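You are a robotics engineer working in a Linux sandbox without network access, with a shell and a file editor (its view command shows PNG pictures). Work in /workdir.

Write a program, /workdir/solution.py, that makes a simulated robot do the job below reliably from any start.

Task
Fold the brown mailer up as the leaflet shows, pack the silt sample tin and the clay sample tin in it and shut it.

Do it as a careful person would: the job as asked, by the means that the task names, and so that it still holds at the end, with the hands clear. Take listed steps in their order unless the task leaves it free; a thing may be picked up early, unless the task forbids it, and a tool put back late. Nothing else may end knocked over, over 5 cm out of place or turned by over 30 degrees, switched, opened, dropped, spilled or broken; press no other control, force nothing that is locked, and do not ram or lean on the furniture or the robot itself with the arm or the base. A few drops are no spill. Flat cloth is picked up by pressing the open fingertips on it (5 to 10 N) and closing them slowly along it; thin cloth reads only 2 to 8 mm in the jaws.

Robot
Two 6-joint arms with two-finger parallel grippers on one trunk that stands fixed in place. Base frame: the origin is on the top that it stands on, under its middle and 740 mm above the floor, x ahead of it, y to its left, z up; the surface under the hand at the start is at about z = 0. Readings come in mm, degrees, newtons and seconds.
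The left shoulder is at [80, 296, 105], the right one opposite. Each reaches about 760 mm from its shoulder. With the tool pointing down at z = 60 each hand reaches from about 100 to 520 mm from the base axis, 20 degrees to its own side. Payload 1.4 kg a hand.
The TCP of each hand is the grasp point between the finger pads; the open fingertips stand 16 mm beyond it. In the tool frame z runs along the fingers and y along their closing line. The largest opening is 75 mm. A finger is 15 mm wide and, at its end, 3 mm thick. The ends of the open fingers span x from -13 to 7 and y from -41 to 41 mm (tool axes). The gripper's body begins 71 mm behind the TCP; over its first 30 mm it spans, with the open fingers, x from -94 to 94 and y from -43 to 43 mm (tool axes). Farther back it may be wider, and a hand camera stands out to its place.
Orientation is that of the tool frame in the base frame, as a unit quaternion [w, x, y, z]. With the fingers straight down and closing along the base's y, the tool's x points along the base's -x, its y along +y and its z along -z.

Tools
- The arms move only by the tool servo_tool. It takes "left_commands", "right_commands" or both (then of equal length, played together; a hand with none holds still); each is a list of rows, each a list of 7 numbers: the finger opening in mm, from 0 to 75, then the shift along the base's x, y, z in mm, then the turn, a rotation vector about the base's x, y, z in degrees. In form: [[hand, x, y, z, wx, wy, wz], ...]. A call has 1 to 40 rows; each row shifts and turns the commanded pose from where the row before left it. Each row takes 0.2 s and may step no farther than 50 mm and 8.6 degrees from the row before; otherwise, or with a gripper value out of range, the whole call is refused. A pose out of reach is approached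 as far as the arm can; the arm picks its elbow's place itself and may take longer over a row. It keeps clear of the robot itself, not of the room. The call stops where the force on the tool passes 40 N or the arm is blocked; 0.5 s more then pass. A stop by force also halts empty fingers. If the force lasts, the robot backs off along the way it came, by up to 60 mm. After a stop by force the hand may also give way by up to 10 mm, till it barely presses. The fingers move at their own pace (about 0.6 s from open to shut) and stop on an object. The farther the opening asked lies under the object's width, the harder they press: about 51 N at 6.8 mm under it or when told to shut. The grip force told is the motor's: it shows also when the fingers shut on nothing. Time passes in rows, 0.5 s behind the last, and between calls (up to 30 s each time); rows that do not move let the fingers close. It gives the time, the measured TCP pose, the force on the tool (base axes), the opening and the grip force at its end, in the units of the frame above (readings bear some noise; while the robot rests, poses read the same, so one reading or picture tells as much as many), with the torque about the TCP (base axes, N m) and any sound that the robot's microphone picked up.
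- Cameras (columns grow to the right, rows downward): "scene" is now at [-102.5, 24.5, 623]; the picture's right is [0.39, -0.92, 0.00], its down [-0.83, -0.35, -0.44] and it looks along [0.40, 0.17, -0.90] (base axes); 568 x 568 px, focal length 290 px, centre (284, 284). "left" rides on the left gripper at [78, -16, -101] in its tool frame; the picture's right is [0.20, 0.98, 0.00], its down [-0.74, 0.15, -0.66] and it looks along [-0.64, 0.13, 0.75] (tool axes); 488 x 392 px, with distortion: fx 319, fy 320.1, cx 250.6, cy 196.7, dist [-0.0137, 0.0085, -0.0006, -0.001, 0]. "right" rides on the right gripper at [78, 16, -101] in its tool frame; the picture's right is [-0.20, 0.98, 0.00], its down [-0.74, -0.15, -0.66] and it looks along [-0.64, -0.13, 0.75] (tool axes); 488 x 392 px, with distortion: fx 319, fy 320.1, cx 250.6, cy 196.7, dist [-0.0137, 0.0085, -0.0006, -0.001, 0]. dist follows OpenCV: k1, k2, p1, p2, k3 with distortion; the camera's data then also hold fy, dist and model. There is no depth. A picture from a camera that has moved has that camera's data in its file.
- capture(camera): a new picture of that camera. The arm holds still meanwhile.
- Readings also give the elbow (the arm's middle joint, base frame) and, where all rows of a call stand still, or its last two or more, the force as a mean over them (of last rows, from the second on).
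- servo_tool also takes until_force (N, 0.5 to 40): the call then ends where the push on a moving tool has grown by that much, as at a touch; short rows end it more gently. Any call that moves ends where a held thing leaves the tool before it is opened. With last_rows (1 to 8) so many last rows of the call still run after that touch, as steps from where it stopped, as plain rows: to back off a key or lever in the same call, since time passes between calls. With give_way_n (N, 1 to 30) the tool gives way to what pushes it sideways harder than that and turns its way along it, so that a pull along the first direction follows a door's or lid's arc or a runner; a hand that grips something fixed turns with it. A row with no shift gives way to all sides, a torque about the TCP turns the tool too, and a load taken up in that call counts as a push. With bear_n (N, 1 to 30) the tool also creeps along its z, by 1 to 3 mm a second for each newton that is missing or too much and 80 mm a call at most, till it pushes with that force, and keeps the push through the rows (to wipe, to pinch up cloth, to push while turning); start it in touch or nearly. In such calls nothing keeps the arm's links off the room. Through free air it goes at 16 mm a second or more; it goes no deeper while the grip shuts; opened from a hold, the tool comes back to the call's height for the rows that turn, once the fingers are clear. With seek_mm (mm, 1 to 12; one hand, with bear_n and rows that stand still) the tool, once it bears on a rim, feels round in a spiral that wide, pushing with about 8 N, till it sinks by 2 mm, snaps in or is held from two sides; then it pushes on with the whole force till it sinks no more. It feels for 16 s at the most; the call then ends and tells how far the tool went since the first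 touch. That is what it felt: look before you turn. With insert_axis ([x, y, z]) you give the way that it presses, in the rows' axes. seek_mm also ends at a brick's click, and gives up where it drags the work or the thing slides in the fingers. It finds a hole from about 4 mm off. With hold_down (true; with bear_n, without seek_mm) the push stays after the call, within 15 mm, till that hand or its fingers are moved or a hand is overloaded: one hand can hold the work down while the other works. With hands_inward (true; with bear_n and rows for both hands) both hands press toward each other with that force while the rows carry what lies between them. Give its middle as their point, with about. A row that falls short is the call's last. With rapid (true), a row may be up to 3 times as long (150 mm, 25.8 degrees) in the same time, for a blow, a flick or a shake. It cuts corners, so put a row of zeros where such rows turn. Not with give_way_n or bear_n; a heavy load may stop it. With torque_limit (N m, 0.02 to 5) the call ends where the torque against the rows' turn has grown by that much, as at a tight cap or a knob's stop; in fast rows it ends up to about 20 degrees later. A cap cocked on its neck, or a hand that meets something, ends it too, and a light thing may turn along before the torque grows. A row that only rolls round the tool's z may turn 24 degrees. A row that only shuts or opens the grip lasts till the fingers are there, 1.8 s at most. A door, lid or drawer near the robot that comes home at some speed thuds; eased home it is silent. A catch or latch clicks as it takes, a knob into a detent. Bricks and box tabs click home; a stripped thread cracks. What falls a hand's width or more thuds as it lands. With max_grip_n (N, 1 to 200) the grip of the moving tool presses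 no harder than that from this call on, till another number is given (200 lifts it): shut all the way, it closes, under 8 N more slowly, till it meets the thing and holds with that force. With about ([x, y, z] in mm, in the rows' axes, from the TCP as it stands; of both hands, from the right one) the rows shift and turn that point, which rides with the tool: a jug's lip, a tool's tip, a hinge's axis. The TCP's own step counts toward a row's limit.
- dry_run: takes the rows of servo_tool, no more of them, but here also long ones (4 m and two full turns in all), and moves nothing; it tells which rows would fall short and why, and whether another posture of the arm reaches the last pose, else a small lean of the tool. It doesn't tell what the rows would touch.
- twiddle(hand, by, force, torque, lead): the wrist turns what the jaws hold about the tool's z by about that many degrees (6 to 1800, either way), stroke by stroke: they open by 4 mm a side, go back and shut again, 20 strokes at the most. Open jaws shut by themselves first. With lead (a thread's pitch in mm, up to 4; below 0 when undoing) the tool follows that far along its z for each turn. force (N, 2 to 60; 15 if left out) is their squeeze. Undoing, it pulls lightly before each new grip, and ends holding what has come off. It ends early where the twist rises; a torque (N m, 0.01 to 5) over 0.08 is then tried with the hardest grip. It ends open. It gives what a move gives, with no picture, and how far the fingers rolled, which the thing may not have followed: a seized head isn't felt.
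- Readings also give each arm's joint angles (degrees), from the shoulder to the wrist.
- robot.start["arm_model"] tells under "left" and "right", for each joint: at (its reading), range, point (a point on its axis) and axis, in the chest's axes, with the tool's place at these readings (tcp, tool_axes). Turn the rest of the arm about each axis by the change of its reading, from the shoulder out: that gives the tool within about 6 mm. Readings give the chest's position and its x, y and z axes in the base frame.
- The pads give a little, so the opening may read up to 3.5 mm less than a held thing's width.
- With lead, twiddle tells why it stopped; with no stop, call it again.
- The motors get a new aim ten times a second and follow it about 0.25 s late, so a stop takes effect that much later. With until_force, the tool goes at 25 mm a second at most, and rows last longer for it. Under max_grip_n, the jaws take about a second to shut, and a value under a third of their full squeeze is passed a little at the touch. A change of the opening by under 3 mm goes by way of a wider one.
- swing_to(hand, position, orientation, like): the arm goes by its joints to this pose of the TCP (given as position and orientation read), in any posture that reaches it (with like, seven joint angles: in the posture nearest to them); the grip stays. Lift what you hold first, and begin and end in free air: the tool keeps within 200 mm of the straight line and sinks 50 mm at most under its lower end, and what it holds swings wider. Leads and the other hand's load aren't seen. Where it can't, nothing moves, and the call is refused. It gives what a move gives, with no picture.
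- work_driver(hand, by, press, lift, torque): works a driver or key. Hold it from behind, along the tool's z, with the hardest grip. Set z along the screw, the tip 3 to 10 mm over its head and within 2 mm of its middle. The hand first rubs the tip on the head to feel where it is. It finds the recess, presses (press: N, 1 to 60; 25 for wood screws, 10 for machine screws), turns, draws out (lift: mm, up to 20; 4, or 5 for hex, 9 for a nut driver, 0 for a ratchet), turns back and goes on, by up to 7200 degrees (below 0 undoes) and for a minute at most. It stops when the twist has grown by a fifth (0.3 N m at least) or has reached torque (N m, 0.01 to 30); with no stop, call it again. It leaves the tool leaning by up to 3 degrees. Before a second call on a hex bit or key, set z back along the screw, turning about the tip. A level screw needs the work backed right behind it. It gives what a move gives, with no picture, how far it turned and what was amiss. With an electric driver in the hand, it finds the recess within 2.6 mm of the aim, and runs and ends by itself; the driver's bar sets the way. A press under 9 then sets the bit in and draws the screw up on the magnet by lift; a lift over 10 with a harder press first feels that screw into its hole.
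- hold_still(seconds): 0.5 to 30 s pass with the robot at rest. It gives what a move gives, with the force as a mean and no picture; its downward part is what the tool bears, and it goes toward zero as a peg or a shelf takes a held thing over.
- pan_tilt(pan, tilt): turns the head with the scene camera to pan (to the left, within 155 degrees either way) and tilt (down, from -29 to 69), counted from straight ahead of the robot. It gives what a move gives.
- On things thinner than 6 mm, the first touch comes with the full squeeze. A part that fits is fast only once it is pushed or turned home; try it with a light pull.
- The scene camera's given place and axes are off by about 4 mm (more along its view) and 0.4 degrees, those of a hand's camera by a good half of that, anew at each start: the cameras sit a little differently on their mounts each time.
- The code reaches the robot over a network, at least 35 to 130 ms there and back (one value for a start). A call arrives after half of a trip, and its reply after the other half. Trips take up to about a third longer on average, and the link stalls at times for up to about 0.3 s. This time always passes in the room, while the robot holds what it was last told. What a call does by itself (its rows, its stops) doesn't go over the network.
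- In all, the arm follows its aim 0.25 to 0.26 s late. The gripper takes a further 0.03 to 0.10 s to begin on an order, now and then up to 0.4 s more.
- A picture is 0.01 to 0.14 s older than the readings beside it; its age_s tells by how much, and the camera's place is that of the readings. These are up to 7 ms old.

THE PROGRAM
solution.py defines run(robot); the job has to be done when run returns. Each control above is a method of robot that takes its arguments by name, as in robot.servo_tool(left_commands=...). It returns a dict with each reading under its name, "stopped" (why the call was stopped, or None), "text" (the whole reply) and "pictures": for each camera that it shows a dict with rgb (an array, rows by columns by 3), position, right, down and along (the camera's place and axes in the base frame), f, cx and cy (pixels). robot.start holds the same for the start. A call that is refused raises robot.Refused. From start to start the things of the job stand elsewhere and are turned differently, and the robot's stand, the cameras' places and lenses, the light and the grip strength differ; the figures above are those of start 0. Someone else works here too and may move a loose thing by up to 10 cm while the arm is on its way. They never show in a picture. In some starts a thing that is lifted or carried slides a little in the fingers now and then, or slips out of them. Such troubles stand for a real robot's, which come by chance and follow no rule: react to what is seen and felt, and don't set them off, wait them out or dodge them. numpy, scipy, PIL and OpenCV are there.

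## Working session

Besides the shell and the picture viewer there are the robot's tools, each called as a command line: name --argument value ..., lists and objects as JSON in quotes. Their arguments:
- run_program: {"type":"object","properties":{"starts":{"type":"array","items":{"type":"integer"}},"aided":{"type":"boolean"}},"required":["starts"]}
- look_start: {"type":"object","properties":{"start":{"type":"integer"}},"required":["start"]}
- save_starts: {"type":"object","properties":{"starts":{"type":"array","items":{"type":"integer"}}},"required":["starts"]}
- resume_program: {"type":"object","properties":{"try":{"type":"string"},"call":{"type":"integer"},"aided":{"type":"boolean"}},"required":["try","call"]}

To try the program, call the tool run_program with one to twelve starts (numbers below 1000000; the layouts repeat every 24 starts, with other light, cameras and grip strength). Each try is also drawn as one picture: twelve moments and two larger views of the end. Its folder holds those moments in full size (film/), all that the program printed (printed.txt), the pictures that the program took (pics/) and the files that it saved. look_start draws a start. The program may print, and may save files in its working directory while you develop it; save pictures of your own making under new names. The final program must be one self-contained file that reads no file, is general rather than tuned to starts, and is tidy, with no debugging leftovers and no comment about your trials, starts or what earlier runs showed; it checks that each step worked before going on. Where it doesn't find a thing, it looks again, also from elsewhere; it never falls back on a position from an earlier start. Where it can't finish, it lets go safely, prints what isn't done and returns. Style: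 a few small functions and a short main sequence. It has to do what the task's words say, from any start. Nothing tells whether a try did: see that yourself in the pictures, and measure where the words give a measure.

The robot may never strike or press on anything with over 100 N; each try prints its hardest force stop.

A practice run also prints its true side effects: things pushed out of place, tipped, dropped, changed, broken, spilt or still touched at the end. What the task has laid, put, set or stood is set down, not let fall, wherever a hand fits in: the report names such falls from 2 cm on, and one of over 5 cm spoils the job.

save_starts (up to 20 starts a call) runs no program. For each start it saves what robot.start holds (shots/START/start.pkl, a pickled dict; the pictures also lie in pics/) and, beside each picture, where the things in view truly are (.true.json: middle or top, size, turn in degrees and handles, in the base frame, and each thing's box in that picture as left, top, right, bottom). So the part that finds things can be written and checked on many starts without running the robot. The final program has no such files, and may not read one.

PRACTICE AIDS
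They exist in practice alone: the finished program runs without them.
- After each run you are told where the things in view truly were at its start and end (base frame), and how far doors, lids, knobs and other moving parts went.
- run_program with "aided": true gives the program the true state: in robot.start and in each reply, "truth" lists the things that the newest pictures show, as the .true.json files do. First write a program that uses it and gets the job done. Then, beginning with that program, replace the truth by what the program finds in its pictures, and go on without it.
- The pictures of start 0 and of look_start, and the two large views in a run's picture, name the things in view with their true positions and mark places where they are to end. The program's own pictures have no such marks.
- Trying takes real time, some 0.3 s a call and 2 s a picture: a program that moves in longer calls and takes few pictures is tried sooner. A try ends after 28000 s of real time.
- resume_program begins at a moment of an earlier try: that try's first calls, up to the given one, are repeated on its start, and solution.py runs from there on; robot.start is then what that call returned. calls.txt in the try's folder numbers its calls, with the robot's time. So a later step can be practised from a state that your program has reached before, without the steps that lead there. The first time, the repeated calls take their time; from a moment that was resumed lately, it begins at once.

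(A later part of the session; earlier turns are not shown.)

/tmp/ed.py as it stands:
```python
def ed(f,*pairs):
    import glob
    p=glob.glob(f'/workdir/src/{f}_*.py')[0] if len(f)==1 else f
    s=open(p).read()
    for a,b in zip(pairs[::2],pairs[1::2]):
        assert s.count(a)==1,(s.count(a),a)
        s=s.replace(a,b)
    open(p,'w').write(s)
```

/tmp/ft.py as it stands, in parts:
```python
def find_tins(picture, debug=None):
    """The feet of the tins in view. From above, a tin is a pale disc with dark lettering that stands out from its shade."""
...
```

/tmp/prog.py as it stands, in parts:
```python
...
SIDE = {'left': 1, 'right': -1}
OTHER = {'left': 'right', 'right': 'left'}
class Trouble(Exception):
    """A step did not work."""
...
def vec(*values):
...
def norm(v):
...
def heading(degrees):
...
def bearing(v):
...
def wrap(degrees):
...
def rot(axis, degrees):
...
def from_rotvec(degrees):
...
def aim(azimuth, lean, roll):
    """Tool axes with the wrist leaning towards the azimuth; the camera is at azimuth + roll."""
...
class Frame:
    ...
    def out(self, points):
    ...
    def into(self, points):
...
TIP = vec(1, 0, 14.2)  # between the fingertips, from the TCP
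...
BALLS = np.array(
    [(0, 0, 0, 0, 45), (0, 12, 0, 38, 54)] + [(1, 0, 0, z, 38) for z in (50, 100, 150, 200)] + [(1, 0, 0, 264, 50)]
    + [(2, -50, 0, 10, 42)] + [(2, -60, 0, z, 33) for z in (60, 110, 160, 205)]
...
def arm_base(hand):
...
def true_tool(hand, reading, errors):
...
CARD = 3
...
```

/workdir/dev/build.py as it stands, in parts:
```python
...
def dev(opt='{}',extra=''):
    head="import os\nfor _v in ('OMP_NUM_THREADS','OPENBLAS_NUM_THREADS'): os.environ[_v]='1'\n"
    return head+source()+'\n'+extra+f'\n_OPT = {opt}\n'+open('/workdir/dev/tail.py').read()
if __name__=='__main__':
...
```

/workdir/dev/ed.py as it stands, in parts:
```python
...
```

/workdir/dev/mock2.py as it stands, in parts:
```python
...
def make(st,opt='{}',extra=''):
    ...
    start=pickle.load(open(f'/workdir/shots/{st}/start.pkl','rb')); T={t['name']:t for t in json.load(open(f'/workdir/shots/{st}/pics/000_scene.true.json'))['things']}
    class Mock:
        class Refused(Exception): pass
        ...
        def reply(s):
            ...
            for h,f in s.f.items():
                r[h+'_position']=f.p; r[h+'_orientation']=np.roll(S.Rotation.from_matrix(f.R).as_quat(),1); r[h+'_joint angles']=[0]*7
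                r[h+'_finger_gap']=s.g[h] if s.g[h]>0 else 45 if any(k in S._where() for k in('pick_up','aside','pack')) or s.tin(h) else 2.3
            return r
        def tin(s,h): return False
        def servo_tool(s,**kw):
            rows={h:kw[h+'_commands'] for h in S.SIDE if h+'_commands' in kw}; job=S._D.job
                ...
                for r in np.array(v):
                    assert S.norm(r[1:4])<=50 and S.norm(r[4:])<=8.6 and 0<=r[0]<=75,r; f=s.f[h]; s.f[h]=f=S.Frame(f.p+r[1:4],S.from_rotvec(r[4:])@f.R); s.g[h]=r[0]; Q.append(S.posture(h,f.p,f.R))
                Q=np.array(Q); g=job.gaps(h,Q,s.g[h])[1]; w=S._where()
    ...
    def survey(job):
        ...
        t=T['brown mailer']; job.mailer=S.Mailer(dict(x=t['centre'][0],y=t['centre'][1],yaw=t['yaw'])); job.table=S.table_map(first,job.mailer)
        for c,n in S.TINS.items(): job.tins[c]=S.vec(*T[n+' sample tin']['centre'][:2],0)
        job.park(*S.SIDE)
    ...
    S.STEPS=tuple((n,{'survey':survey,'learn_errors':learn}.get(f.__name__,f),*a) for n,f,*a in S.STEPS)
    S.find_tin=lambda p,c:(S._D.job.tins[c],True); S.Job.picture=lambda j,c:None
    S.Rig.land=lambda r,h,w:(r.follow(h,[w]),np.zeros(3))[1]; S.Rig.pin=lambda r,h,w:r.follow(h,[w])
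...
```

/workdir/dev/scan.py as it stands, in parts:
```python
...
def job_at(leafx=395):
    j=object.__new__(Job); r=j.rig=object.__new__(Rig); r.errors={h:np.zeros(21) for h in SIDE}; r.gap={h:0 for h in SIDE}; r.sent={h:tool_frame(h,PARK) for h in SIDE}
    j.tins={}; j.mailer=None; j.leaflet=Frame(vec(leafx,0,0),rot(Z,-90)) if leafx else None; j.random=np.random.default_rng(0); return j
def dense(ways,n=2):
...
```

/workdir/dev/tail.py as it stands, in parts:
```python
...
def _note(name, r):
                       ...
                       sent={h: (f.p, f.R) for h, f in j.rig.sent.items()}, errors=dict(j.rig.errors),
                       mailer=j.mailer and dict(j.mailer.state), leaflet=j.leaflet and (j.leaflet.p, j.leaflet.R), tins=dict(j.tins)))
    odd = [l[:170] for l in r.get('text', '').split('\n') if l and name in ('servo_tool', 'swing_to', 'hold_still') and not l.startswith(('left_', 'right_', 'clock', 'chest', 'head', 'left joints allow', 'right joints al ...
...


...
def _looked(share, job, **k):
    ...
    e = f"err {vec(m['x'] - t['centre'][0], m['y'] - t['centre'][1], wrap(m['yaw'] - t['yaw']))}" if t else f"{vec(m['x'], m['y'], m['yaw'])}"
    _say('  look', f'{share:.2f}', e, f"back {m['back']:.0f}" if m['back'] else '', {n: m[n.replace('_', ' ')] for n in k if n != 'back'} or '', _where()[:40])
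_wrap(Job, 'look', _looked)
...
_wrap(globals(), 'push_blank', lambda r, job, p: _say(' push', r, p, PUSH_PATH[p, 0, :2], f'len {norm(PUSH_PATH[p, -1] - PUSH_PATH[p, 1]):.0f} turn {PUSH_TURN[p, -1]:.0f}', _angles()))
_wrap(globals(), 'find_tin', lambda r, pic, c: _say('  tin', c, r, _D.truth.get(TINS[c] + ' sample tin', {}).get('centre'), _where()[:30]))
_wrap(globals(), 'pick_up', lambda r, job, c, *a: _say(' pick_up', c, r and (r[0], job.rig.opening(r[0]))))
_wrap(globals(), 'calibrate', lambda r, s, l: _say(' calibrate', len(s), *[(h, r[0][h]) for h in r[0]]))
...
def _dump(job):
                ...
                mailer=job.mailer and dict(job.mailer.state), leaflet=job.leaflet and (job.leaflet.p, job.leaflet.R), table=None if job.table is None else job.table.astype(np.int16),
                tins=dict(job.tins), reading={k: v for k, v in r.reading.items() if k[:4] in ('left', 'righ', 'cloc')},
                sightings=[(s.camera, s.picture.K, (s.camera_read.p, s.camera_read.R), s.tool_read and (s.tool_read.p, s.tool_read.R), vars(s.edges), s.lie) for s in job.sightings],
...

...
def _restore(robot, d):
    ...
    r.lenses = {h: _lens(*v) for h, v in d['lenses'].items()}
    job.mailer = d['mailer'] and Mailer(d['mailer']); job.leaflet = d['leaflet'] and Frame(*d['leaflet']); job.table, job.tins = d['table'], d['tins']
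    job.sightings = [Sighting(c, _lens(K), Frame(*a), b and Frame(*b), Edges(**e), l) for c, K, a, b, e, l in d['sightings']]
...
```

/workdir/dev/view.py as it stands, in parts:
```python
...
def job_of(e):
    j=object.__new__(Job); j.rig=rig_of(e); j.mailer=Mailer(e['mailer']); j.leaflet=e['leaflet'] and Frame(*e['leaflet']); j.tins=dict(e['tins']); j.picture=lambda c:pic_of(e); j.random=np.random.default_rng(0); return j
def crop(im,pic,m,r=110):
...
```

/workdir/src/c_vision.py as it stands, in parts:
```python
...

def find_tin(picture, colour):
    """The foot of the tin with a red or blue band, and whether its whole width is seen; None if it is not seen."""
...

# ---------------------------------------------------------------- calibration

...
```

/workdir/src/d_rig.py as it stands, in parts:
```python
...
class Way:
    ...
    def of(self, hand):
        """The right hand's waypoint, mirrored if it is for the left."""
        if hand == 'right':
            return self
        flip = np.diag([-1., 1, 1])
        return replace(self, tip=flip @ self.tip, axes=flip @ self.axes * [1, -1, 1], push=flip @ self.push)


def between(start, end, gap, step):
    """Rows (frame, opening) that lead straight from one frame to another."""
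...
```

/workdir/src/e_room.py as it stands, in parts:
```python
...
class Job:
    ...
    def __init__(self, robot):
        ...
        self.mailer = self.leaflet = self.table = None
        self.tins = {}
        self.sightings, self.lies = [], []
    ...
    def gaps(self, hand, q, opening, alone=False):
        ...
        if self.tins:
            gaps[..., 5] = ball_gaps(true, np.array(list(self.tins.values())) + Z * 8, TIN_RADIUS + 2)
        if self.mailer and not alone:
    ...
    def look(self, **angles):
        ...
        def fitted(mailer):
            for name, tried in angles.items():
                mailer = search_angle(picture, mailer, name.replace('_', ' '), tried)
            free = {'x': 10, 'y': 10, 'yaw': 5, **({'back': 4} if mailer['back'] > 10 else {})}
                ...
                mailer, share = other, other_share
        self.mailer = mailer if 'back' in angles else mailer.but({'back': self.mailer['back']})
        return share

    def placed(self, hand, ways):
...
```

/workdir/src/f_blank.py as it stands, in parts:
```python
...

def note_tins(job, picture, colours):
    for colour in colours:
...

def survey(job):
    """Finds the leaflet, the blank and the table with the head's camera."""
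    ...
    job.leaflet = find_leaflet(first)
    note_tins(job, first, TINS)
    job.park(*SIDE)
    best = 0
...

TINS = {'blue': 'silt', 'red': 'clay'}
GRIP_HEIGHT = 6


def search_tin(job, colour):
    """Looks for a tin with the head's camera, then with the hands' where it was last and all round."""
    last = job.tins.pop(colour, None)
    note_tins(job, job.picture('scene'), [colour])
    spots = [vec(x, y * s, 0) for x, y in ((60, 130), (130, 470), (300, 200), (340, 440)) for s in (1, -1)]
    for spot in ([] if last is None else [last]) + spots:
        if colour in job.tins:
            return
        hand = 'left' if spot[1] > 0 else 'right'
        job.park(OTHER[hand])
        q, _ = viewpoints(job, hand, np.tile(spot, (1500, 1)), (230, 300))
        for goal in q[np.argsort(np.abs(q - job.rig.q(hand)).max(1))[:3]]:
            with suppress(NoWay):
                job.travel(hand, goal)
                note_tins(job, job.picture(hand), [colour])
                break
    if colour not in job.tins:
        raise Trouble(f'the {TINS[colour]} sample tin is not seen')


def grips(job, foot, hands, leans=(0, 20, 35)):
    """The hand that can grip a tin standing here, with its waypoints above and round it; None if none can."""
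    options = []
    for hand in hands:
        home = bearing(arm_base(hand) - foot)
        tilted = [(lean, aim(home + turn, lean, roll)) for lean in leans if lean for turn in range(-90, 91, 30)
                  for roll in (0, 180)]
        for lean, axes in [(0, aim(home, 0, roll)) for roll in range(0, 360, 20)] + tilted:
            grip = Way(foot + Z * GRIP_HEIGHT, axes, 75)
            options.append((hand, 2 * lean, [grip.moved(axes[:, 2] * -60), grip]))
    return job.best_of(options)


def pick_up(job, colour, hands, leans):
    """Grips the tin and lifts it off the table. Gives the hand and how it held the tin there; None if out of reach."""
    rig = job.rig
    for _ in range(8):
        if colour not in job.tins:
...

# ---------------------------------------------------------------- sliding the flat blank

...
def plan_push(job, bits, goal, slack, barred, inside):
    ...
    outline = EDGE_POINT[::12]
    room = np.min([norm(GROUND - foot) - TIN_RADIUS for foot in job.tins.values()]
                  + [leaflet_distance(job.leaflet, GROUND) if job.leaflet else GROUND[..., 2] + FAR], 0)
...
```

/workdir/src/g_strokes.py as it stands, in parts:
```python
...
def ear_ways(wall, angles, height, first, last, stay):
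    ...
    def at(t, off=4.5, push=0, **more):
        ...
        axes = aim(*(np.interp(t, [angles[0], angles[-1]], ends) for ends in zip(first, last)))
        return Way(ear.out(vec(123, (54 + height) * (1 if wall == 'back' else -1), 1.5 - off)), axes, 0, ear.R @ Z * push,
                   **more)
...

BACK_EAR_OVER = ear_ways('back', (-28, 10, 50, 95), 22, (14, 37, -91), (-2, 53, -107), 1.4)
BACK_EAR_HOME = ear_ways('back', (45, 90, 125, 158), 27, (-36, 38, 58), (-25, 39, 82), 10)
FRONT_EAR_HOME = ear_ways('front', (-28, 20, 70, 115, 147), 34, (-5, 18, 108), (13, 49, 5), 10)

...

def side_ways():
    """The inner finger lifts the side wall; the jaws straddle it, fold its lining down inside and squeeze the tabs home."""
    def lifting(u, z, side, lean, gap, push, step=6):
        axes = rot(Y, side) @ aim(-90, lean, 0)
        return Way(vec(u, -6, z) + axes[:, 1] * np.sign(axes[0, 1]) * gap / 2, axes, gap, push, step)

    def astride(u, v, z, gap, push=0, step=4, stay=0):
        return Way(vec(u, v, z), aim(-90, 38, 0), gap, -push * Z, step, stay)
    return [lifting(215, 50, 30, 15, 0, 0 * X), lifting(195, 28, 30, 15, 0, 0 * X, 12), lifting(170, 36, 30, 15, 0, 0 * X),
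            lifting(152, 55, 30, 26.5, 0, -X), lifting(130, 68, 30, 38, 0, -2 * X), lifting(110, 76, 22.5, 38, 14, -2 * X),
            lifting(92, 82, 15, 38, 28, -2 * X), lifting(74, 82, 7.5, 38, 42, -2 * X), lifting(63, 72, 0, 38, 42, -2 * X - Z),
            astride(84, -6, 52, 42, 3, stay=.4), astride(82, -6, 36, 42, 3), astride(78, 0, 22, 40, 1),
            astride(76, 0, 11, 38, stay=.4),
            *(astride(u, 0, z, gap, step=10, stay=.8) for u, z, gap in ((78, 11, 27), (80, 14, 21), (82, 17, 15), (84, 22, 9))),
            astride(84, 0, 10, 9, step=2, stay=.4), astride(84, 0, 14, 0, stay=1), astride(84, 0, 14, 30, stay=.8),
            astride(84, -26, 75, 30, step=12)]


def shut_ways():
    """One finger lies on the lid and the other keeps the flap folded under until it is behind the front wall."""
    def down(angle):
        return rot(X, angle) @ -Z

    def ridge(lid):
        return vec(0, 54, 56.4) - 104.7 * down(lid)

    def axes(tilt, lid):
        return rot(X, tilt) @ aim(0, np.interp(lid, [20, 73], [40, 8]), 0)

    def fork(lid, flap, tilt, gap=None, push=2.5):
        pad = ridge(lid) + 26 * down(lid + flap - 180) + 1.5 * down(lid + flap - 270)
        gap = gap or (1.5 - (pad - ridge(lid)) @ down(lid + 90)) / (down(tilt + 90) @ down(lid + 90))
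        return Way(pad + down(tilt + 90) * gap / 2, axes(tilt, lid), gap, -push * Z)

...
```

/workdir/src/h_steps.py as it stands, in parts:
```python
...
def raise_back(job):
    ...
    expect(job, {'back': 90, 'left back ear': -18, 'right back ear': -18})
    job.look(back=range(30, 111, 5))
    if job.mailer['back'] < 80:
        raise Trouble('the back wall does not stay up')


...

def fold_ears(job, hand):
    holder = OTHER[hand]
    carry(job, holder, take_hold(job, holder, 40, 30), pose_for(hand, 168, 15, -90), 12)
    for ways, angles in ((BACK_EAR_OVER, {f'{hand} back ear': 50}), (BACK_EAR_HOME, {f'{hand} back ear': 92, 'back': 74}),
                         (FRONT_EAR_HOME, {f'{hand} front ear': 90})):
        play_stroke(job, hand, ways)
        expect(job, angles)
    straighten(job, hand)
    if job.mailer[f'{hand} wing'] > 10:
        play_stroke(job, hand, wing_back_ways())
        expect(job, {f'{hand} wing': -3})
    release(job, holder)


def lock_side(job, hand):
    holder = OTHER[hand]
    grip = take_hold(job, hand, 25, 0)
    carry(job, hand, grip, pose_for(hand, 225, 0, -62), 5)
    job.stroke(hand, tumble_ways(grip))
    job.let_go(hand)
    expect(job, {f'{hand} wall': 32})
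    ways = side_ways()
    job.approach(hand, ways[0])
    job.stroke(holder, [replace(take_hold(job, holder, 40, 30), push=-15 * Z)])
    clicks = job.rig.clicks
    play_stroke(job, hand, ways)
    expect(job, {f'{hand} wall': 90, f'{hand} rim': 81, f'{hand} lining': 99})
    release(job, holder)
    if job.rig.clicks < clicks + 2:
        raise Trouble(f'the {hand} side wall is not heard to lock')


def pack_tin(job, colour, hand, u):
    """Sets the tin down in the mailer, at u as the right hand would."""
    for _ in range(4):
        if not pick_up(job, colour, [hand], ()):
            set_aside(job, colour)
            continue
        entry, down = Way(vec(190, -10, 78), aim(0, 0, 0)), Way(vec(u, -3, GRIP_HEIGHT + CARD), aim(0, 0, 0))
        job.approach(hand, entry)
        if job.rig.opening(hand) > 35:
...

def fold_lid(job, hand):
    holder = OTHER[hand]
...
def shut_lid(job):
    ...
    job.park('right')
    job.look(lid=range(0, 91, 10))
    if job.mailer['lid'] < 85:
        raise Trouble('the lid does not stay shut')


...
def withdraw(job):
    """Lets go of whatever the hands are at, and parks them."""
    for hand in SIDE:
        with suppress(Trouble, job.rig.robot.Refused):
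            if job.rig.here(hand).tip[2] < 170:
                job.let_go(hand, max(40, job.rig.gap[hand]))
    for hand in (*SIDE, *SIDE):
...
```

```bash
cd /workdir/dev; python3 - <<'E'
from ed import ed
import re,glob
p=glob.glob('/workdir/src/c_*.py')[0]; s=open(p).read()
a=s.index('def find_tin('); b=s.index('# ---------------------------------------------------------------- calibration')
s=s[:a]+'''def find_tins(picture):
    """The feet of the tins in view. From above, a tin is a pale disc with dark lettering that stands out from its shade."""
    light = np.log(picture.rgb.min(2).clip(0) + .1)
    tops = np.dstack([*np.mgrid[-300:700:3, -750:750:3], np.full((334, 500), TIN_HEIGHT)])
    pixels, radius = picture.project(tops), np.hypot(*np.mgrid[-30:31:3, -30:31:3])
    text, label, rim, shade = (np.float32(ring / ring.sum()) for ring in (
        radius < 11, np.abs(radius - 16) < 3, np.abs(radius - 22) < 2, np.abs(radius - 26) < 3))
    likeness = np.pad(np.max([cv2.matchTemplate(picture.sample(light, pixels), template, cv2.TM_CCOEFF_NORMED)
                              for template in (label - shade, 2 * label - text - rim)], 0), 10)
    peaks = (likeness == cv2.dilate(likeness, np.ones((13, 13)))) & (likeness > .2)
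    peaks &= cv2.blur(picture.sample(picture.clear, pixels), (11, 11)) > .7
    peaks &= picture.camera.p[2] - TIN_HEIGHT > .45 * norm(tops - picture.camera.p)
    shifts = np.array([(a, b, 0) for a in range(-6, 7) for b in range(-6, 7)])
    spokes = heading(np.arange(0, 360, 15))[:, None] * np.arange(27)[:, None]
    found = []
    for top in tops[peaks][np.argsort(-likeness[peaks])[:30]]:
        polar = picture.sample(light, picture.project(top + shifts[:, None, None] + spokes))
        roundness = np.tanh((polar[..., 16:24] - polar[..., 19:27]) / .1).mean(1).max(1)
        best = roundness.argmax()
        if roundness[best] > .6 and polar[best, :, 14:20].max(1).mean() - polar[best, :, :11].mean() > .05:
            found.append((roundness[best], (top + shifts[best]) * [1., 1, 0]))
    return [foot for _, foot in sorted(found, key=lambda f: -f[0])]


'''+s[b:]
open(p,'w').write(s)

p=glob.glob('/workdir/src/f_*.py')[0]; s=open(p).read()
a=s.index('def note_tins('); b=s.index('def survey(')
s=s[:a]+'''def note_tins(job, picture):
    """Takes the tins that the picture shows in place of the nearest known ones, and gives them."""
    seen = find_tins(picture)
    apart = [(min([FAR] + [norm(foot - other) for other in seen]), foot) for foot in job.tins]
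    job.tins = (seen + [foot for distance, foot in sorted(apart, key=lambda a: -a[0]) if distance > 45])[:2]
    return seen


'''+s[b:]
s=s.replace('''    note_tins(job, first, TINS)
''','''    note_tins(job, job.rig.picture('scene', job.leaflet, rig.robot.start['pictures']['scene'])[0])
''')
a=s.index("TINS = {'blue'"); b=s.index('# ---------------------------------------------------------------- sliding the flat blank')
s=s[:a]+'''GRIP_HEIGHT = 6


def holds_tin(job, hand):
    return job.rig.gap[hand] == 0 and job.rig.opening(hand) > 35


def search_tins(job, *likely):
    """Looks with the head's camera and then, till both tins are known, with the hands' at the likely spots and all round."""
    note_tins(job, job.picture('scene'))
    around = [vec(x, y * s, 0) for x, y in ((60, 130), (130, 470), (300, 200), (340, 440), (480, 480)) for s in (1, -1)]
    for spot in (*likely, *around):
        if len(job.tins) == 2:
            return
        hand = 'left' if spot[1] > 0 else 'right'
        job.park(OTHER[hand])
        q, _ = viewpoints(job, hand, np.tile(spot, (1500, 1)), (230, 300))
        for goal in q[np.argsort(np.abs(q - job.rig.q(hand)).max(1))[:3]]:
            with suppress(NoWay):
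                job.travel(hand, goal)
                note_tins(job, job.picture(hand))
                break
    if len(job.tins) < 2:
        raise Trouble('a sample tin is not seen')


def grip_options(hand, foot, leans=()):
    """Ways to grip a tin that stands here, from straight above or with these leans."""
    home = bearing(arm_base(hand) - foot)
    turned = [(0, aim(home, 0, roll)) for roll in range(0, 360, 20)]
    turned += [(lean, aim(home + turn, lean, roll)) for lean in leans for turn in range(-90, 91, 30) for roll in (0, 180)]
    grips = [(lean, Way(foot + Z * GRIP_HEIGHT, axes, 75)) for lean, axes in turned]
    return [(hand, 2 * lean, [grip.moved(grip.axes[:, 2] * -60), grip]) for lean, grip in grips]


def pick_up(job, hand, ways):
    """Grips the tin at the last waypoint and lifts it off the table. False if it is elsewhere or does not stay in the fingers."""
    rig, foot = job.rig, ways[-1].tip * [1, 1, 0]
    job.park(OTHER[hand])
    job.reach(hand, ways[0])
    job.tins = [other for other in job.tins if norm(other - foot) > 1]
    shift = min((seen - foot for seen in note_tins(job, job.picture(hand))), key=norm, default=X * FAR)
    if norm(shift) > 12:
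        if len(job.tins) < 2:
            search_tins(job, foot)
        return False
    above, grip = (way.moved(shift, step=15) for way in ways)
    rig.follow(hand, [above.moved(grip.axes[:, 2] * 25)])
    if rig.follow(hand, [grip], until_force=22):
        rig.follow(hand, [replace(grip, gap=0, stay=.8), grip.moved(Z * 25, gap=0, step=12)])
        if holds_tin(job, hand):
            job.tins = [other for other in job.tins if norm(other - foot) > 20]
            return True
    rig.follow(hand, [above])
    return False


def rest_options(job, hand, grip):
    """Ways to set down a tin, held so, out of the way and within easy reach."""
    options = []
    for foot in (vec(x, y * SIDE[hand], 0) for x in (130, 215, 290) for y in (400, 440, 480)):
        if job.mailer.distance(foot) > 70 and all(norm(foot - other) > 105 for other in job.tins):
            sure = on_ground(job.table, foot) > 50
            cost = norm(foot - vec(215, 400 * SIDE[hand], 0)) / 20 if sure else norm(foot - arm_base(hand))
            for turn in range(0, 360, 30):
                down = Way(foot + Z * GRIP_HEIGHT, rot(Z, turn) @ grip.axes, 75)
                options.append((hand, cost + abs(wrap(turn)) / 60, [down.moved(Z * 25), down]))
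    return options


def move_aside(job, foot):
    """Makes one try at standing the tin beside an arm."""
    for hand in sorted(SIDE, key=lambda h: norm(foot - arm_base(h))):
        taking = job.best_of(grip_options(hand, foot, (20, 35)))
        leaving = taking and job.best_of(rest_options(job, hand, taking[1][-1]))
        if leaving:
            break
    else:
        raise Trouble('a sample tin cannot be moved aside')
    if pick_up(job, *taking):
        above, down = leaving[1]
        job.reach(hand, replace(above, gap=0))
        if holds_tin(job, hand):
            job.rig.follow(hand, [replace(down, gap=0), replace(down, stay=.6),
                                  down.moved(down.axes[:, 2] * -65, step=20)])
            job.tins.append(down.tip * [1, 1, 0])
        job.park(hand)


def clear_table(job):
    """Finds both tins and moves those that stand where the mailer is to be folded."""
    for _ in range(12):
        search_tins(job)
        foot = min(job.tins, key=lambda foot: abs(foot[1]))
        if abs(foot[1]) > 350:
            return job.park(*SIDE)
        move_aside(job, foot)
    raise Trouble('a sample tin does not stay in the fingers')


'''+s[b:]
s=s.replace('job.tins.values()]','job.tins]')
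open(p,'w').write(s)
ed('e','self.tins = {}','self.tins = []','np.array(list(self.tins.values()))','np.array(self.tins)',
"search_angle(picture, mailer, name.replace('_', ' '), tried)","search_angle(picture, mailer, name, tried)",
'''        self.mailer = mailer if 'back' in angles else mailer.but({'back': self.mailer['back']})
        return share
''','''        if share < .5:
            raise Trouble('the mailer is not made out')
        self.mailer = mailer if 'back' in angles else mailer.but({'back': self.mailer['back']})
        return share
''')

p=glob.glob('/workdir/src/h_*.py')[0]; s=open(p).read()
a=s.index("def pack_tin("); b=s.index('def fold_lid(')
s=s[:a]+'''def put_in(job, hand, u):
    """Sets the held tin down in the mailer at u."""
    entry = Way(vec(190, -10, 78), aim(0, 0, 0))
    down = Way(vec(-SIDE[hand] * u, -3, GRIP_HEIGHT + CARD), entry.axes)
    job.approach(hand, entry)
    if holds_tin(job, hand):
        job.stroke(hand, [down.moved(Z * 69, step=20), down.moved(Z * 11, step=20), replace(down, step=4, stay=.4),
                          replace(down, gap=56, stay=.8), down.moved(Z * 76, gap=56, step=20),
                          replace(entry, gap=56, step=25)])
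    job.park(hand)


def loose_tins(job):
    return [foot for foot in job.tins if (np.abs(job.mailer.frame.into(foot)) > (70, 40, FAR)).any()]


def pack_tins(job):
    for _ in range(16):
        job.tins = loose_tins(job)
        job.look()
        search_tins(job, job.mailer.frame.p)
        loose = loose_tins(job)
        if not loose:
            job.tins = []
            return job.park(*SIDE)
        taking = job.best_of([option for hand in SIDE for option in grip_options(hand, loose[0])])
        first = job.mailer.frame.into(min(job.tins, key=lambda foot: norm(foot - job.mailer.frame.p)))[0]
        if not taking:
            move_aside(job, loose[0])
        elif pick_up(job, *taking):
            put_in(job, taking[0], 28 * SIDE[taking[0]] if len(loose) == 2 else first - 56 * np.sign(first))
    raise Trouble('a sample tin does not stay in the fingers')


'''+s[b:]
open(p,'w').write(s)
E
python3 - <<'E'
import sys; sys.path.insert(0,'/workdir/dev')
from ed import ed
ed('f','''    first = rig.picture('scene', data=rig.robot.start['pictures']['scene'])[0]
    job.leaflet = find_leaflet(first)
    note_tins(job, job.rig.picture('scene', job.leaflet, rig.robot.start['pictures']['scene'])[0])
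''','''    first = rig.robot.start['pictures']['scene']
    job.leaflet = find_leaflet(rig.picture('scene', None, first)[0])
    note_tins(job, rig.picture('scene', job.leaflet, first)[0])
''')
ed('g','''def lid_lift_ways():
    """Lifts the lid and back wall by the rear edge of the raised wing, and holds them past upright."""''','''def lid_lift_ways(start):
    """Lifts the lid and back wall from the start angle by the rear edge of the raised wing, and holds them past upright."""''',
'''Way(edge(0, 159, 7), axes(0)), Way(edge(0, 146, 6), axes(0), 0, 5 * inwards(0), 3, .2)]''','''Way(edge(start, 159, 7), axes(start)), Way(edge(start, 146, 6), axes(start), 0, 5 * inwards(start), 3, .2)]''',
'''(70, 0, 11), (85, 0, 18))]''','''(70, 0, 11), (85, 0, 18))
             if t > start + 4]''')
ed('h','''def lift_lid(job):
    """Brings the back wall halfway up, with the lid."""
    lay_blank(job)
    pin_down(job, vec(-28, 165, 3), aim(-150, 28, -90), (5, 2, -22))
''','''def prise_wing(job):
    """Raises the lid's right wing a little, to lift the lid by."""
    lay_blank(job)
    pin_down(job, vec(-48, 150, 3), aim(180, 19, -60), (6, 0, -22))
''','''    expect(job, {'right wing': 20})
    pin_down(job, vec(-25, -2, 3), aim(210, 19, -32), (0, 2, -18))
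    ways = lid_lift_ways()
''','''    expect(job, {'right wing': 20})
    return shift * Z


def lift_lid(job):
    """Brings the back wall halfway up, with the lid."""
    if job.mailer['right wing']:
        job.look(back=range(0, 80, 4))
    shift = 0
    if job.mailer['back'] < 8:
        expect(job, {'back': 0})
        shift = prise_wing(job)
    pin_down(job, vec(-25, -2, 3), aim(210, 19, -32), (0, 2, -18))
    ways = lid_lift_ways(job.mailer['back'])
''','''*ways], shift * Z)
    job.lift('left')
    job.park('right')
    expect(job, {'back': 45, 'right wing': 22})
    job.look(back=range(0, 80, 5))
    if job.mailer['back'] < 25:
        expect(job, {'back': 0})
        raise Trouble('the lid does not come up')
''','''*ways], shift)
    job.lift('left')
    job.park('right')
    expect(job, {'back': 45, 'right wing': 22})
    check(job, 'back', 33, range(0, 80, 4))
''','''def play_stroke(''','''def check(job, panel, least, angles):
    """Looks which of the angles the panel is at, and makes sure that it is folded far enough."""
    job.look(**{panel: angles})
    if job.mailer[panel] < least:
        raise Trouble(f'the {panel} panel does not stay folded')


def play_stroke(''')
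E
cat > /tmp/s.py <<'E'
import sys; sys.path.insert(0,'/workdir/dev')
from scan import *
j=job_at()
def ear_ways(wall, angles, radius, height, first, last, stay):
    def at(t, off=4.5, push=0, **more):
        ear = Mailer({wall: 87, f'right {wall} ear': t}).panels[f'right {wall} ear']
        axes = aim(*(np.interp(t, [angles[0], angles[-1]], ends) for ends in zip(first, last)))
        return Way(ear.out(vec(85+radius, (54 + height) * (1 if wall == 'back' else -1), 1.5 - off)), axes, 0, ear.R @ Z * push, **more)
    rest = angles[-1] * .57
    return [at(angles[0], 20).moved((20, 0, 25)), at(angles[0], 14, step=12),
            *(at(t, push=2, step=5) for t in angles[:-1]), at(angles[-1], push=3, step=5, stay=stay),
            at((angles[-1] + rest) / 2, step=8), at(rest - 14, step=8), at(rest - 14, step=15).moved((25, 0, 30))]
B=box((168,15,-90),(6,6,3)); hold=front_grip(40,30).of('left')
def card(ways,wall,ang,extra):
    o=[]
    for w,t in zip(ways,[ang[0],ang[0],*ang]):
        m=Mailer({'front':90,'back':88,'right wing':24,**extra,f'right {wall} ear':t}); c=Frame(w.tip-w.axes@TIP,w.axes).out(np.r_[BALLS[BALLS[:,0]==6,1:4],FINGER_BALLS[:,:3],FINGER_BALLS[:,:3]*[1,-1,1]]*[1,-1,1]); r=BALL_RADIUS[BALL_LINK==6]
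        d={n:(box_distance(m.panels[n].into(c),o_.min(0),o_.max(0)+Z*3)-r).min() for n,(*_,o_) in PANELS.items()}
        e=d.pop(f'right {wall} ear'); n=min(d,key=d.get); o.append(f'{t}:{e:.0f}/{n[-6:]}{d[n]:.0f}')
    return ' '.join(o)
for name,wall,ang,r,h,f,l,ex in (
 ('old over','back',(-28,10,50,95),38,22,(14,37,-91),(-2,53,-107),{}),
 ('new over','back',(-48,-25,0,25,50,72,95),33,22,(14,37,-91),(-2,53,-107),{}),
 ('old home','back',(45,90,125,158),38,27,(-36,38,58),(-25,39,82),{'right front ear':-35}),
 ('new home','back',(42,65,90,113,136,158),33,24,(-36,38,58),(-25,39,82),{'right front ear':-35}),
 ('old front','front',(-28,20,70,115,147),38,34,(-5,18,108),(13,49,5),{'right back ear':92,'back':76}),
 ('new front','front',(-52,-27,-2,23,48,73,98,123,147),33,28,(-5,18,108),(13,49,5),{'right back ear':92,'back':76})):
    W=ear_ways(wall,ang,r,h,f,l,1); print(name,worst(j,B,'right',W,hold),card(W,wall,ang,ex))
E
python3 /tmp/s.py
```

```text
old over [ 34. 130.  20.  25.  10.] -28:6/t wing47 -28:3/t wall32 -28:-5/t wall26 10:-2/t wall16 50:-1/t wing9 95:-1/t wing-1
new over [ 38. 133.  20.  25.  11.] -48:-4/back40 -48:-4/back29 -48:-10/back27 -25:-7/t wall23 0:-2/t wall17 25:-2/t wing14 50:-1/t wing6 72:-1/t wing5 95:-1/t wing-2
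old home [ 33.  25.  63. 158.  18.] 45:24/t wing19 45:-5/t wing5 45:-9/t wing7 90:-3/front19 125:-2/front15 158:-3/back11
new home [ 38.  31.  60. 155.  18.] 42:20/t wing14 42:-8/t wing0 42:-9/t wing3 65:-6/t wing9 90:-5/t wing15 113:-2/front15 136:-2/front15 158:-2/back9
old front [ 30.  43.  34. 174.  13.] -28:10/front51 -28:3/front35 -28:-4/front33 20:-1/t wall29 70:-2/front22 115:-2/front17 147:-4/front11
new front [ 12.  46.  28. 175.  16.] -52:-4/front40 -52:-5/front30 -52:-9/front28 -27:-8/front28 -2:-2/t wall23 23:-2/t wall23 48:-2/front21 73:-2/front17 98:-1/front12 123:-2/front11 147:-4/front8
```

```bash
cd /workdir/dev; cat > s4.py <<'E'
from scan import *
j=job_at()
def ear_ways(wall, angles, radius, height, first, last, stay):
    def at(t, off=4.5, push=0, **more):
        ear = Mailer({wall: 87, f'right {wall} ear': t}).panels[f'right {wall} ear']
        axes = aim(*(np.interp(t, [angles[0], angles[-1]], ends) for ends in zip(first, last)))
        return Way(ear.out(vec(85+radius, (54 + height) * (1 if wall == 'back' else -1), 1.5 - off)), axes, 0, ear.R @ Z * push, **more)
    rest = angles[-1] * .57
    w=at(angles[0], 14, step=12)
    return [w.moved(w.axes[:,2]*-40), w,
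            *(at(t, push=2, step=5) for t in angles[:-1]), at(angles[-1], push=3, step=5, stay=stay),
            at((angles[-1] + rest) / 2, step=8), at(rest - 14, step=8), at(rest - 14, step=15).moved((25, 0, 30))]
B=box((168,15,-90),(6,6,3)); hold=front_grip(40,30).of('left')
LOC=np.r_[BALLS[BALLS[:,0]==6,1:4],FINGER_BALLS[:,:3],FINGER_BALLS[:,:3]*[1,-1,1]]*[1,-1,1]; r=BALL_RADIUS[BALL_LINK==6]
import functools
@functools.lru_cache(None)
def M(wall,t,extra): return Mailer({'front':90,'back':88,'right wing':24,**dict(extra),f'right {wall} ear':t})
def card(ways,wall,ang,extra):
    o=[]
    for w,t in zip(ways,[ang[0],ang[0],*ang]):
        m=M(wall,t,extra); c=Frame(w.tip-w.axes@TIP,w.axes).out(LOC)
        d={n:(box_distance(m.panels[n].into(c),o_.min(0),o_.max(0)+Z*3)-r).min() for n,(*_,o_) in PANELS.items() if 'left' not in n}
        e=d.pop(f'right {wall} ear'); o.append((e,min(d.values())))
    return np.array(o)
def scan(name,wall,ang,rad,h,fs,l,ex):
    R=[]
    for f in fs:
        W=ear_ways(wall,ang,rad,h,f,l,1); m=marg(j,(168,15,-90),'right',W[:6],hold)
        if min(m[0]-8,m[1]-8,m[3]-12,m[4]-7)<0: continue
        c=card(W,wall,ang,ex); s=min(c[:2,0].min(),2*(c[2:-2,0].min()+5),c[:-2,1].min())
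        if s>-1: m=worst(j,B,'right',W,hold); R.append((min(s,(m[0]-8)/2,(m[1]-8)/2,(m[3]-12)/2,m[4]-6)+.02*m[[0,4]].clip(0,20).sum(),f,m,c.T))
    print(name)
    for x in sorted(R,key=lambda x:-x[0])[:4]: print(round(x[0],1),x[1],x[2],*x[3])
if __name__=='__main__':
  scan('over','back',(-46,-23,0,25,50,72,95),34,22,itertools.product((20,35,50,65,80),(15,25,37),range(-180,1,20)),(-2,53,-107),())
  scan('home','back',(42,65,90,113,136,158),34,25,itertools.product((-36,-20,-5),(30,38,46),(30,45,58,75)),(-25,39,82),(('right front ear',-35),))
  scan('front','front',(-52,-27,-2,23,48,73,98,123,147),34,29,itertools.product((-5,-25,-45,-65,20),(0,10,20),range(40,200,20)),(13,49,5),(('right back ear',92),('back',76)))
E
time python3 s4.py
```

```text
over
3.4 (65, 15, -120) [ 37. 127.  20.  26.  10.] [13.  7. -3. -2. -2. -2. -1. -1. -1.] [35. 11. 18. 24. 18. 12.  3.  1. -1.]
3.3 (50, 25, -80) [ 37. 133.  20.  28.  10.] [10.  6. -4. -3. -2. -2. -1. -1. -1.] [45. 30. 27. 23. 17. 12.  4.  2. -1.]
3.2 (50, 15, -100) [ 37. 126.  20.  40.  10.] [10.  6. -3. -2. -2. -2. -1. -1. -1.] [30. 22. 18. 23. 18. 10.  3.  2. -1.]
3.1 (80, 15, -120) [ 37. 121.  20.  21.   9.] [15.  7. -2. -2. -2. -2. -1. -1. -1.] [30. 21. 15. 23. 18. 12.  3.  0. -1.]
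home
-0.4 (-5, 46, 45) [ 42.  30.  42. 126.  12.] [27. -1. -5. -5. -1. -2. -2. -2.] [27.  3.  5.  5.  8. 10. 16.  9.]
front
real	0m6.095s
user	0m6.196s
sys	0m0.086s
```

```bash
cd /workdir/dev; sed -i 's/if s>-1:/if s>-6:/; s/m\[4\]-7)<0/m[4]-5)<0/' s4.py; cat > /tmp/s.py <<'E'
import sys; sys.path.insert(0,'/workdir/dev')
from s4 import *
scan('home','back',(44,66,90,113,136,158),34,25,itertools.product((-50,-36,-20,-5,10),(15,25,35,46,55),range(0,121,20)),(-25,39,82),(('right front ear',-35),))
scan('front','front',(-50,-26,-2,23,48,73,98,123,147),34,29,itertools.product((-5,-25,-45,-65,-90,20),(0,10,20,30),range(-180,181,20)),(13,49,5),(('right back ear',92),('back',76)))
E
time python3 /tmp/s.py
```

```text
home
0.7 (-5, 55, 20) [ 27.  30.   9. 145.   8.] [31.  3. -5. -2. -1. -2. -2. -2.] [32.  4.  1.  6. 10.  6. 13.  9.]
0.4 (-5, 55, 40) [ 16.  30.  17. 123.   6.] [31.  3. -5. -2. -1. -2. -2. -2.] [32.  7.  6.  7. 12. 10. 15.  9.]
-0.3 (-5, 46, 40) [ 45.  30.  40. 132.  12.] [27. -1. -5. -5. -1. -2. -2. -2.] [27.  2.  4.  5.  6.  9. 15.  9.]
-0.5 (10, 55, 20) [ 38.  30.   9. 110.   5.] [35.  7. -2. -1. -1. -2. -2. -2.] [32.  4. -0.  3.  6.  2. 11.  9.]
front
-2.5 (-45, 30, 160) [ 14.  45.  29. 181.  10.] [12.  1. -6. -2. -1. -1. -1. -1. -1. -2. -4.] [52. 32. 30. 29. 24. 24. 24. 15.  9.  9.  8.]
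-2.6 (-25, 30, 100) [  6.  45.  29. 185.  13.] [ 8.  0. -6. -3. -1. -1. -1. -1. -1. -2. -4.] [48. 31. 29. 29. 24. 24. 22. 17. 12. 12.  8.]
-2.6 (-45, 30, 140) [  2.  45.  29. 185.  12.] [12.  3. -5. -2. -1. -1. -1. -1. -1. -2. -4.] [51. 32. 29. 29. 24. 24. 22. 15.  9. 10.  8.]
-3.3 (-25, 30, 120) [ 20.  45.  29. 179.  12.] [ 8. -2. -7. -2. -1. -1. -1. -1. -1. -2. -4.] [48. 32. 29. 29. 24. 24. 23. 17. 12. 11.  8.]
real	0m11.280s
user	0m11.443s
sys	0m0.036s
```

```bash
cd /workdir/dev; python3 - <<'E'
from ed import ed
import glob
ed('g',"vec(123, (54 + height)","vec(119, (54 + height)",
'''    rest = angles[-1] * .57
    return [at(angles[0], 20).moved((20, 0, 25)), at(angles[0], 14, step=12),
            *(at''','''    beside, rest = at(angles[0], 15, step=10), angles[-1] * .57
    return [beside.moved(beside.axes[:, 2] * -48), beside,
            *(at''',
"(-28, 10, 50, 95), 22, (14, 37, -91)","(-46, -23, 0, 25, 50, 72, 95), 22, (50, 20, -90)",
"(45, 90, 125, 158), 27, (-36, 38, 58)","(44, 66, 90, 113, 136, 158), 25, (-5, 50, 38)",
"(-28, 20, 70, 115, 147), 34, (-5, 18, 108)","(-50, -26, -2, 23, 48, 73, 98, 123, 147), 29, (-45, 30, 160)")
p=glob.glob('/workdir/src/g_*.py')[0]; s=open(p).read()
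a=s.index("def side_ways("); b=s.index('def shut_ways(')
s=s[:a]+'''def lifting(u, z, side, lean, gap, push, step=6):
    """The inner finger is at u and z; the tool leans to the side and to the front."""
    axes = rot(Y, side) @ aim(-90, lean, 0)
    return Way(vec(u, -6, z) + axes[:, 1] * np.sign(axes[0, 1]) * gap / 2, axes, gap, vec(*push), step)


def astride(u, v, z, gap, push=0, step=4, stay=0):
    return Way(vec(u, v, z), aim(-90, 38, 0), gap, -push * Z, step, stay)


# The inner finger lifts the side wall and bends its lining over; from the top if the lining is bent already.
SIDE_UP = [lifting(*place) for place in (
    (215, 50, 30, 15, 0, (0, 0, 0)), (195, 28, 30, 15, 0, (0, 0, 0), 12), (170, 36, 30, 15, 0, (0, 0, 0)),
    (152, 55, 30, 26.5, 0, (-1, 0, 0)), (130, 68, 30, 38, 0, (-2, 0, 0)), (110, 76, 22.5, 38, 14, (-2, 0, 0)),
    (92, 82, 15, 38, 28, (-2, 0, 0)), (74, 82, 7.5, 38, 42, (-2, 0, 0)), (63, 72, 0, 38, 42, (-2, 0, -1)))]
SIDE_UP_AGAIN = [lifting(*place) for place in (
    (125, 95, 30, 38, 56, (0, 0, 0)), (88, 62, 30, 38, 56, (0, 0, 0), 10), (70, 62, 22, 38, 42, (-1, 0, 0)),
    (63, 56, 8, 38, 38, (-1, 0, -1)))]
# The jaws straddle the side wall, fold its lining down inside and close in on both.
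LINING_DOWN = [astride(84, -6, 52, 42, 3, stay=.4), astride(82, -6, 36, 42, 3), astride(78, 0, 22, 40, 1),
               astride(76, 0, 11, 38, stay=.4), astride(78, 0, 11, 27, step=10, stay=.8), astride(80, 0, 14, 21, step=10, stay=.8)]
SIDE_LEAVE = [astride(84, 0, 12, 0, stay=1), astride(84, 0, 12, 30, stay=.8), astride(84, -26, 75, 30, step=12)]


def tab_ways(gap):
    """The jaws shut to the gap and draw the lining down, so that its tabs go into their slots."""
    return [astride(82, -2, 17, 15, step=10, stay=.8), astride(84, -4, 23, 12.5, step=10), astride(84, -4, 23, gap, stay=.8),
            astride(84, 3, 9, gap, step=2, stay=.4)]


'''+s[b:]
open(p,'w').write(s)
p=glob.glob('/workdir/src/h_*.py')[0]; s=open(p).read()
a=s.index("def fold_ears("); b=s.index('def put_in(')
s=s[:a]+'''def fold_ears(job, hand):
    holder, back, front = OTHER[hand], f'{hand} back ear', f'{hand} front ear'
    carry(job, holder, take_hold(job, holder, 40, 30), pose_for(hand, 168, 15, -90), 12)
    for ear, ways, angles in ((back, BACK_EAR_OVER, {back: 50}), (back, BACK_EAR_HOME, {back: 92, 'back': 74}),
                              (front, FRONT_EAR_HOME, {front: 90})):
        if job.mailer[ear] < angles[ear]:
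            play_stroke(job, hand, ways)
            expect(job, angles)
    straighten(job, hand)
    if job.mailer[f'{hand} wing'] > 10:
        play_stroke(job, hand, wing_back_ways())
        expect(job, {f'{hand} wing': -3})
    release(job, holder)
    for ear in (back, front):
        check(job, ear, 80, range(-45, 51, 12))


def lock_side(job, hand):
    holder, wall, rim, lining = OTHER[hand], f'{hand} wall', f'{hand} rim', f'{hand} lining'
    if job.mailer[wall] < 25 or not job.mailer.is_near(pose_for(hand, 215, 0, -62), (25, 25, 8)):
        grip = take_hold(job, hand, 25, 0)
        carry(job, hand, grip, pose_for(hand, 225, 0, -62), 5)
        if job.mailer[wall] < 25:
            job.stroke(hand, tumble_ways(grip))
            expect(job, {wall: 32})
        job.let_go(hand)
    ways = SIDE_UP_AGAIN if job.mailer[lining] else SIDE_UP
    job.approach(hand, ways[0])
    job.stroke(holder, [replace(take_hold(job, holder, 40, 30), push=-15 * Z)])
    locked = job.rig.clicks + 2
    play_stroke(job, hand, ways)
    expect(job, {wall: 52, rim: 55, lining: 63})
    job.stroke(hand, LINING_DOWN)
    for gap in (9, 8.2, 7.4, 6.6, 5.5):
        if job.rig.clicks < locked:
            job.stroke(hand, tab_ways(gap))
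    job.stroke(hand, SIDE_LEAVE)
    if job.rig.clicks < locked:
        raise Trouble(f'the {hand} side wall is not heard to lock')
    expect(job, {wall: 90, rim: 81, lining: 99})
    release(job, holder)


'''+s[b:]
open(p,'w').write(s)
ed('h','''    if hand == 'right':
        play_stroke(job, hand, flap_ways())
        expect(job, {'flap': 66})
    play_stroke(job, hand, wing_ways())
    expect(job, {f'{hand} wing': 96})
    release(job, holder)
''','''    for panel, ways, angle in (('flap', flap_ways(), 66), (f'{hand} wing', wing_ways(), 96)):
        if job.mailer[panel] < 45:
            play_stroke(job, hand, ways)
            expect(job, {panel: angle})
    release(job, holder)
    for panel in ('flap', f'{hand} wing'):
        check(job, panel, 45, (0, 15, 30))
''','''    job.look(lid=range(0, 91, 10))
    if job.mailer['lid'] < 85:
        raise Trouble('the lid does not stay shut')
''','''    check(job, 'lid', 85, range(0, 91, 10))
''','''    job.look(back=range(30, 111, 5))
    if job.mailer['back'] < 80:
        raise Trouble('the back wall does not stay up')
''','''    check(job, 'back', 80, range(30, 111, 5))
''','''    """Lets go of whatever the hands are at, and parks them."""
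    for hand in SIDE:
        with suppress(Trouble, job.rig.robot.Refused):
            if job.rig.here(hand).tip[2] < 170:
''','''    """Sets down or lets go whatever the hands are at, parks them and looks where the mailer has got to."""
    for hand in SIDE:
        with suppress(Trouble, job.rig.robot.Refused):
            if holds_tin(job, hand):
                here = job.rig.here(hand)
                job.rig.follow(hand, [here.moved(Z * (GRIP_HEIGHT - here.tip[2]))], until_force=10)
            if job.rig.here(hand).tip[2] < 170:
''','''            job.park(hand)


def persist''','''            job.park(hand)
    if job.mailer:
        with suppress(Trouble):
            job.look()


def persist''')
ed('/workdir/dev/tail.py',"""_wrap(globals(), 'find_tin', lambda r, pic, c: _say('  tin', c, r, _D.truth.get(TINS[c] + ' sample tin', {}).get('centre'), _where()[:30]))
_wrap(globals(), 'pick_up', lambda r, job, c, *a: _say(' pick_up', c, r and (r[0], job.rig.opening(r[0]))))""",
"""_wrap(globals(), 'find_tins', lambda r, pic: _say('  tins', *r, 'true', [_D.truth.get(c + ' sample tin', {}).get('centre') for c in ('silt', 'clay')], _where()[:30]))
_wrap(globals(), 'pick_up', lambda r, job, h, w: _say(' pick_up', h, w[-1].tip, r, job.rig.opening(h)))""",
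"tins=dict(j.tins)))","tins=list(j.tins)))","tins=dict(job.tins)","tins=list(job.tins)","d['table'], d['tins']","d['table'], list(d['tins'].values() if isinstance(d['tins'], dict) else d['tins'])",
"m[n.replace('_', ' ')]","m[n]")
ed('/workdir/dev/view.py',"j.tins=dict(e['tins'])","j.tins=list(e['tins'].values() if isinstance(e['tins'],dict) else e['tins'])")
ed('/workdir/dev/scan.py',"j.tins={}","j.tins=[]")
ed('/workdir/dev/mock2.py',"for c,n in S.TINS.items(): job.tins[c]=S.vec(*T[n+' sample tin']['centre'][:2],0)","job.tins=[S.vec(*t['centre'][:2],0) for t in (TT['silt sample tin'],TT['clay sample tin'])]; mock.tins=list(job.tins)",
"    class Mock:","    TT={t['name']:t for c in ('left','right','scene') for t in json.load(open(f'/workdir/shots/{st}/pics/000_{c}.true.json'))['things']}\n    class Mock:",
"S.find_tin=lambda p,c:(S._D.job.tins[c],True); ","S.find_tins=lambda p:list(mock.tins); ",
"s.f[h]=f=S.Frame(f.p+r[1:4],S.from_rotvec(r[4:])@f.R); s.g[h]=r[0];","s.f[h]=f=S.Frame(f.p+r[1:4],S.from_rotvec(r[4:])@f.R); s.grab(h,r[0]); s.g[h]=r[0];",
"45 if any(k in S._where() for k in('pick_up','aside','pack')) or s.tin(h) else 2.3","45 if s.held.get(h) else 2.3",
"        def tin(s,h): return False\n","""        held={}; tins=[]
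        def grab(s,h,g):
            p=S.true_tool(h,s.f[h],S._D.job.rig.errors[h]).out(S.TIP)
            if g==0 and s.g[h]>50:
                n=len(s.tins); s.tins=[t for t in s.tins if S.norm(t-p)>15]; s.held[h]=len(s.tins)<n
            if g>50 and s.held.get(h): s.held[h]=False; s.tins.append(p*[1,1,0])
""")
E
grep -n "raise_front" -A18 ../src/h_*.py | head -30; time python3 mock2.py "dict(steps=lambda s:[s[0]]+s[2:4]+s[5:])" 18 4; grep -E "MOCK|no route|TROUBLE|pick" /tmp/trace18.txt /tmp/trace4.txt | cut -c1-170
```

```text
87:def raise_front(job):
88-    slide_forward(job)
89-    pin_down(job, vec(-41, 28, 3), aim(135, 25, 60), (0, -5, -24))
90-    ways = prise_ways(vec(-25, -54, 0), -90, 54.5, 90, 17, .15, 40)
91-    shift = prise(job, ways)
92-    job.stroke('right', [replace(ways[-1], push=(0, 0, 0), step=8).moved((0, -16, 8)), ways[0].moved((0, -4, 25))])
93-    job.look()
94-    job.stroke('right', front_ways(11), shift * Z)
95-    job.lift('left', 75)
96-    job.park(*SIDE)
97-    expect(job, {'front': 91, 'left front ear': -33, 'right front ear': -33})
98-    job.look(front=range(0, 111, 10))
99-    if job.mailer['front'] < 70:
100-        expect(job, {'left front ear': 0, 'right front ear': 0})
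101-        raise Trouble('the front wall does not come up')
102-
103-
104-def take_hold(job, hand, u, lean):
105-    """Grips the front wall."""
--
257:         ('lifting the lid', lift_lid), ('raising the front wall', raise_front), ('raising the back wall', raise_back),
258-         ('folding the right ears', fold_ears, 'right'), ('folding the left ears', fold_ears, 'left'),
259-         ('locking the right side', lock_side, 'right'), ('locking the left side', lock_side, 'left'),
260-         ('packing the tins', pack_tins),
261-         ('folding the flap and right wing', fold_lid, 'right'), ('folding the left wing', fold_lid, 'left'),
262-         ('shutting the lid', shut_lid))
263-
264-
265-def withdraw(job):
266-    """Sets down or lets go whatever the hands are at, parks them and looks where the mailer has got to."""
# 18 FAILED 3 KeyError('right_wrist_force') ['persist:1830', '_logged:1977', 'lift_lid:1597', 'prise_wing:1583', 'prise:1574', '_g:1903', '<lambda>:1917', '_loc:1909', 'force:680'] 
   pics 4 cpu 14 pushes 1
# 4 FAILED 3 KeyError('right_wrist_force') ['persist:1830', '_logged:1977', 'lift_lid:1597', 'prise_wing:1583', 'prise:1574', '_g:1903', '<lambda>:1917', '_loc:1909', 'force:680'] 
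   pics 18 cpu 22 pushes 8
/tmp/trace18.txt:11  pick_up right [ 274. -199.    6.] True 45
/tmp/trace18.txt:21  pick_up left [273. 283.   6.] True 45
/tmp/trace4.txt:11  pick_up right [   8. -101.    6.] True 45
real	0m37.025s
user	0m36.174s
sys	0m0.751s
```

```bash
cd /workdir/dev; sed -i "s/r\[h+'_joint angles'\]=\[0\]\*7/r[h+'_joint angles']=[0]*7; r[h+'_wrist_force']=[0,0,0]/" mock2.py; time python3 mock2.py "dict(steps=lambda s:[s[0]]+s[2:4]+s[5:])" 18 4; grep -E "MOCK|no route|TROUBLE|pick" /tmp/trace18.txt /tmp/trace4.txt | cut -c1-170
```

```text
# 18 ALL OK 741.0000000000003 
   pics 69 cpu 26 pushes 1
# 4 ALL OK 852.0000000000003 
   pics 83 cpu 28 pushes 8
/tmp/trace18.txt:11  pick_up right [ 274. -199.    6.] True 45
/tmp/trace18.txt:21  pick_up left [273. 283.   6.] True 45
/tmp/trace18.txt:181   MOCK right servo_tool<stroke<lock_side<persist {'other': 4}
/tmp/trace18.txt:205   MOCK left servo_tool<stroke<lock_side<persist {'other': 4}
/tmp/trace18.txt:217  pick_up right [ 215. -400.    6.] True 45
/tmp/trace18.txt:227  pick_up left [215. 400.   6.] True 45
/tmp/trace4.txt:11  pick_up right [   8. -101.    6.] True 45
/tmp/trace4.txt:212   MOCK right servo_tool<stroke<lock_side<persist {'other': 4}
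/tmp/trace4.txt:236   MOCK left servo_tool<stroke<lock_side<persist {'other': 4}
/tmp/trace4.txt:248  pick_up left [ 16. 486.   6.] True 45
/tmp/trace4.txt:258  pick_up right [ 130. -400.    6.] True 45
real	0m54.196s
user	0m53.429s
sys	0m0.659s
```

```bash
cd /workdir/dev; python3 build.py "dict(tries=3)"
```

```text
(no output)
```

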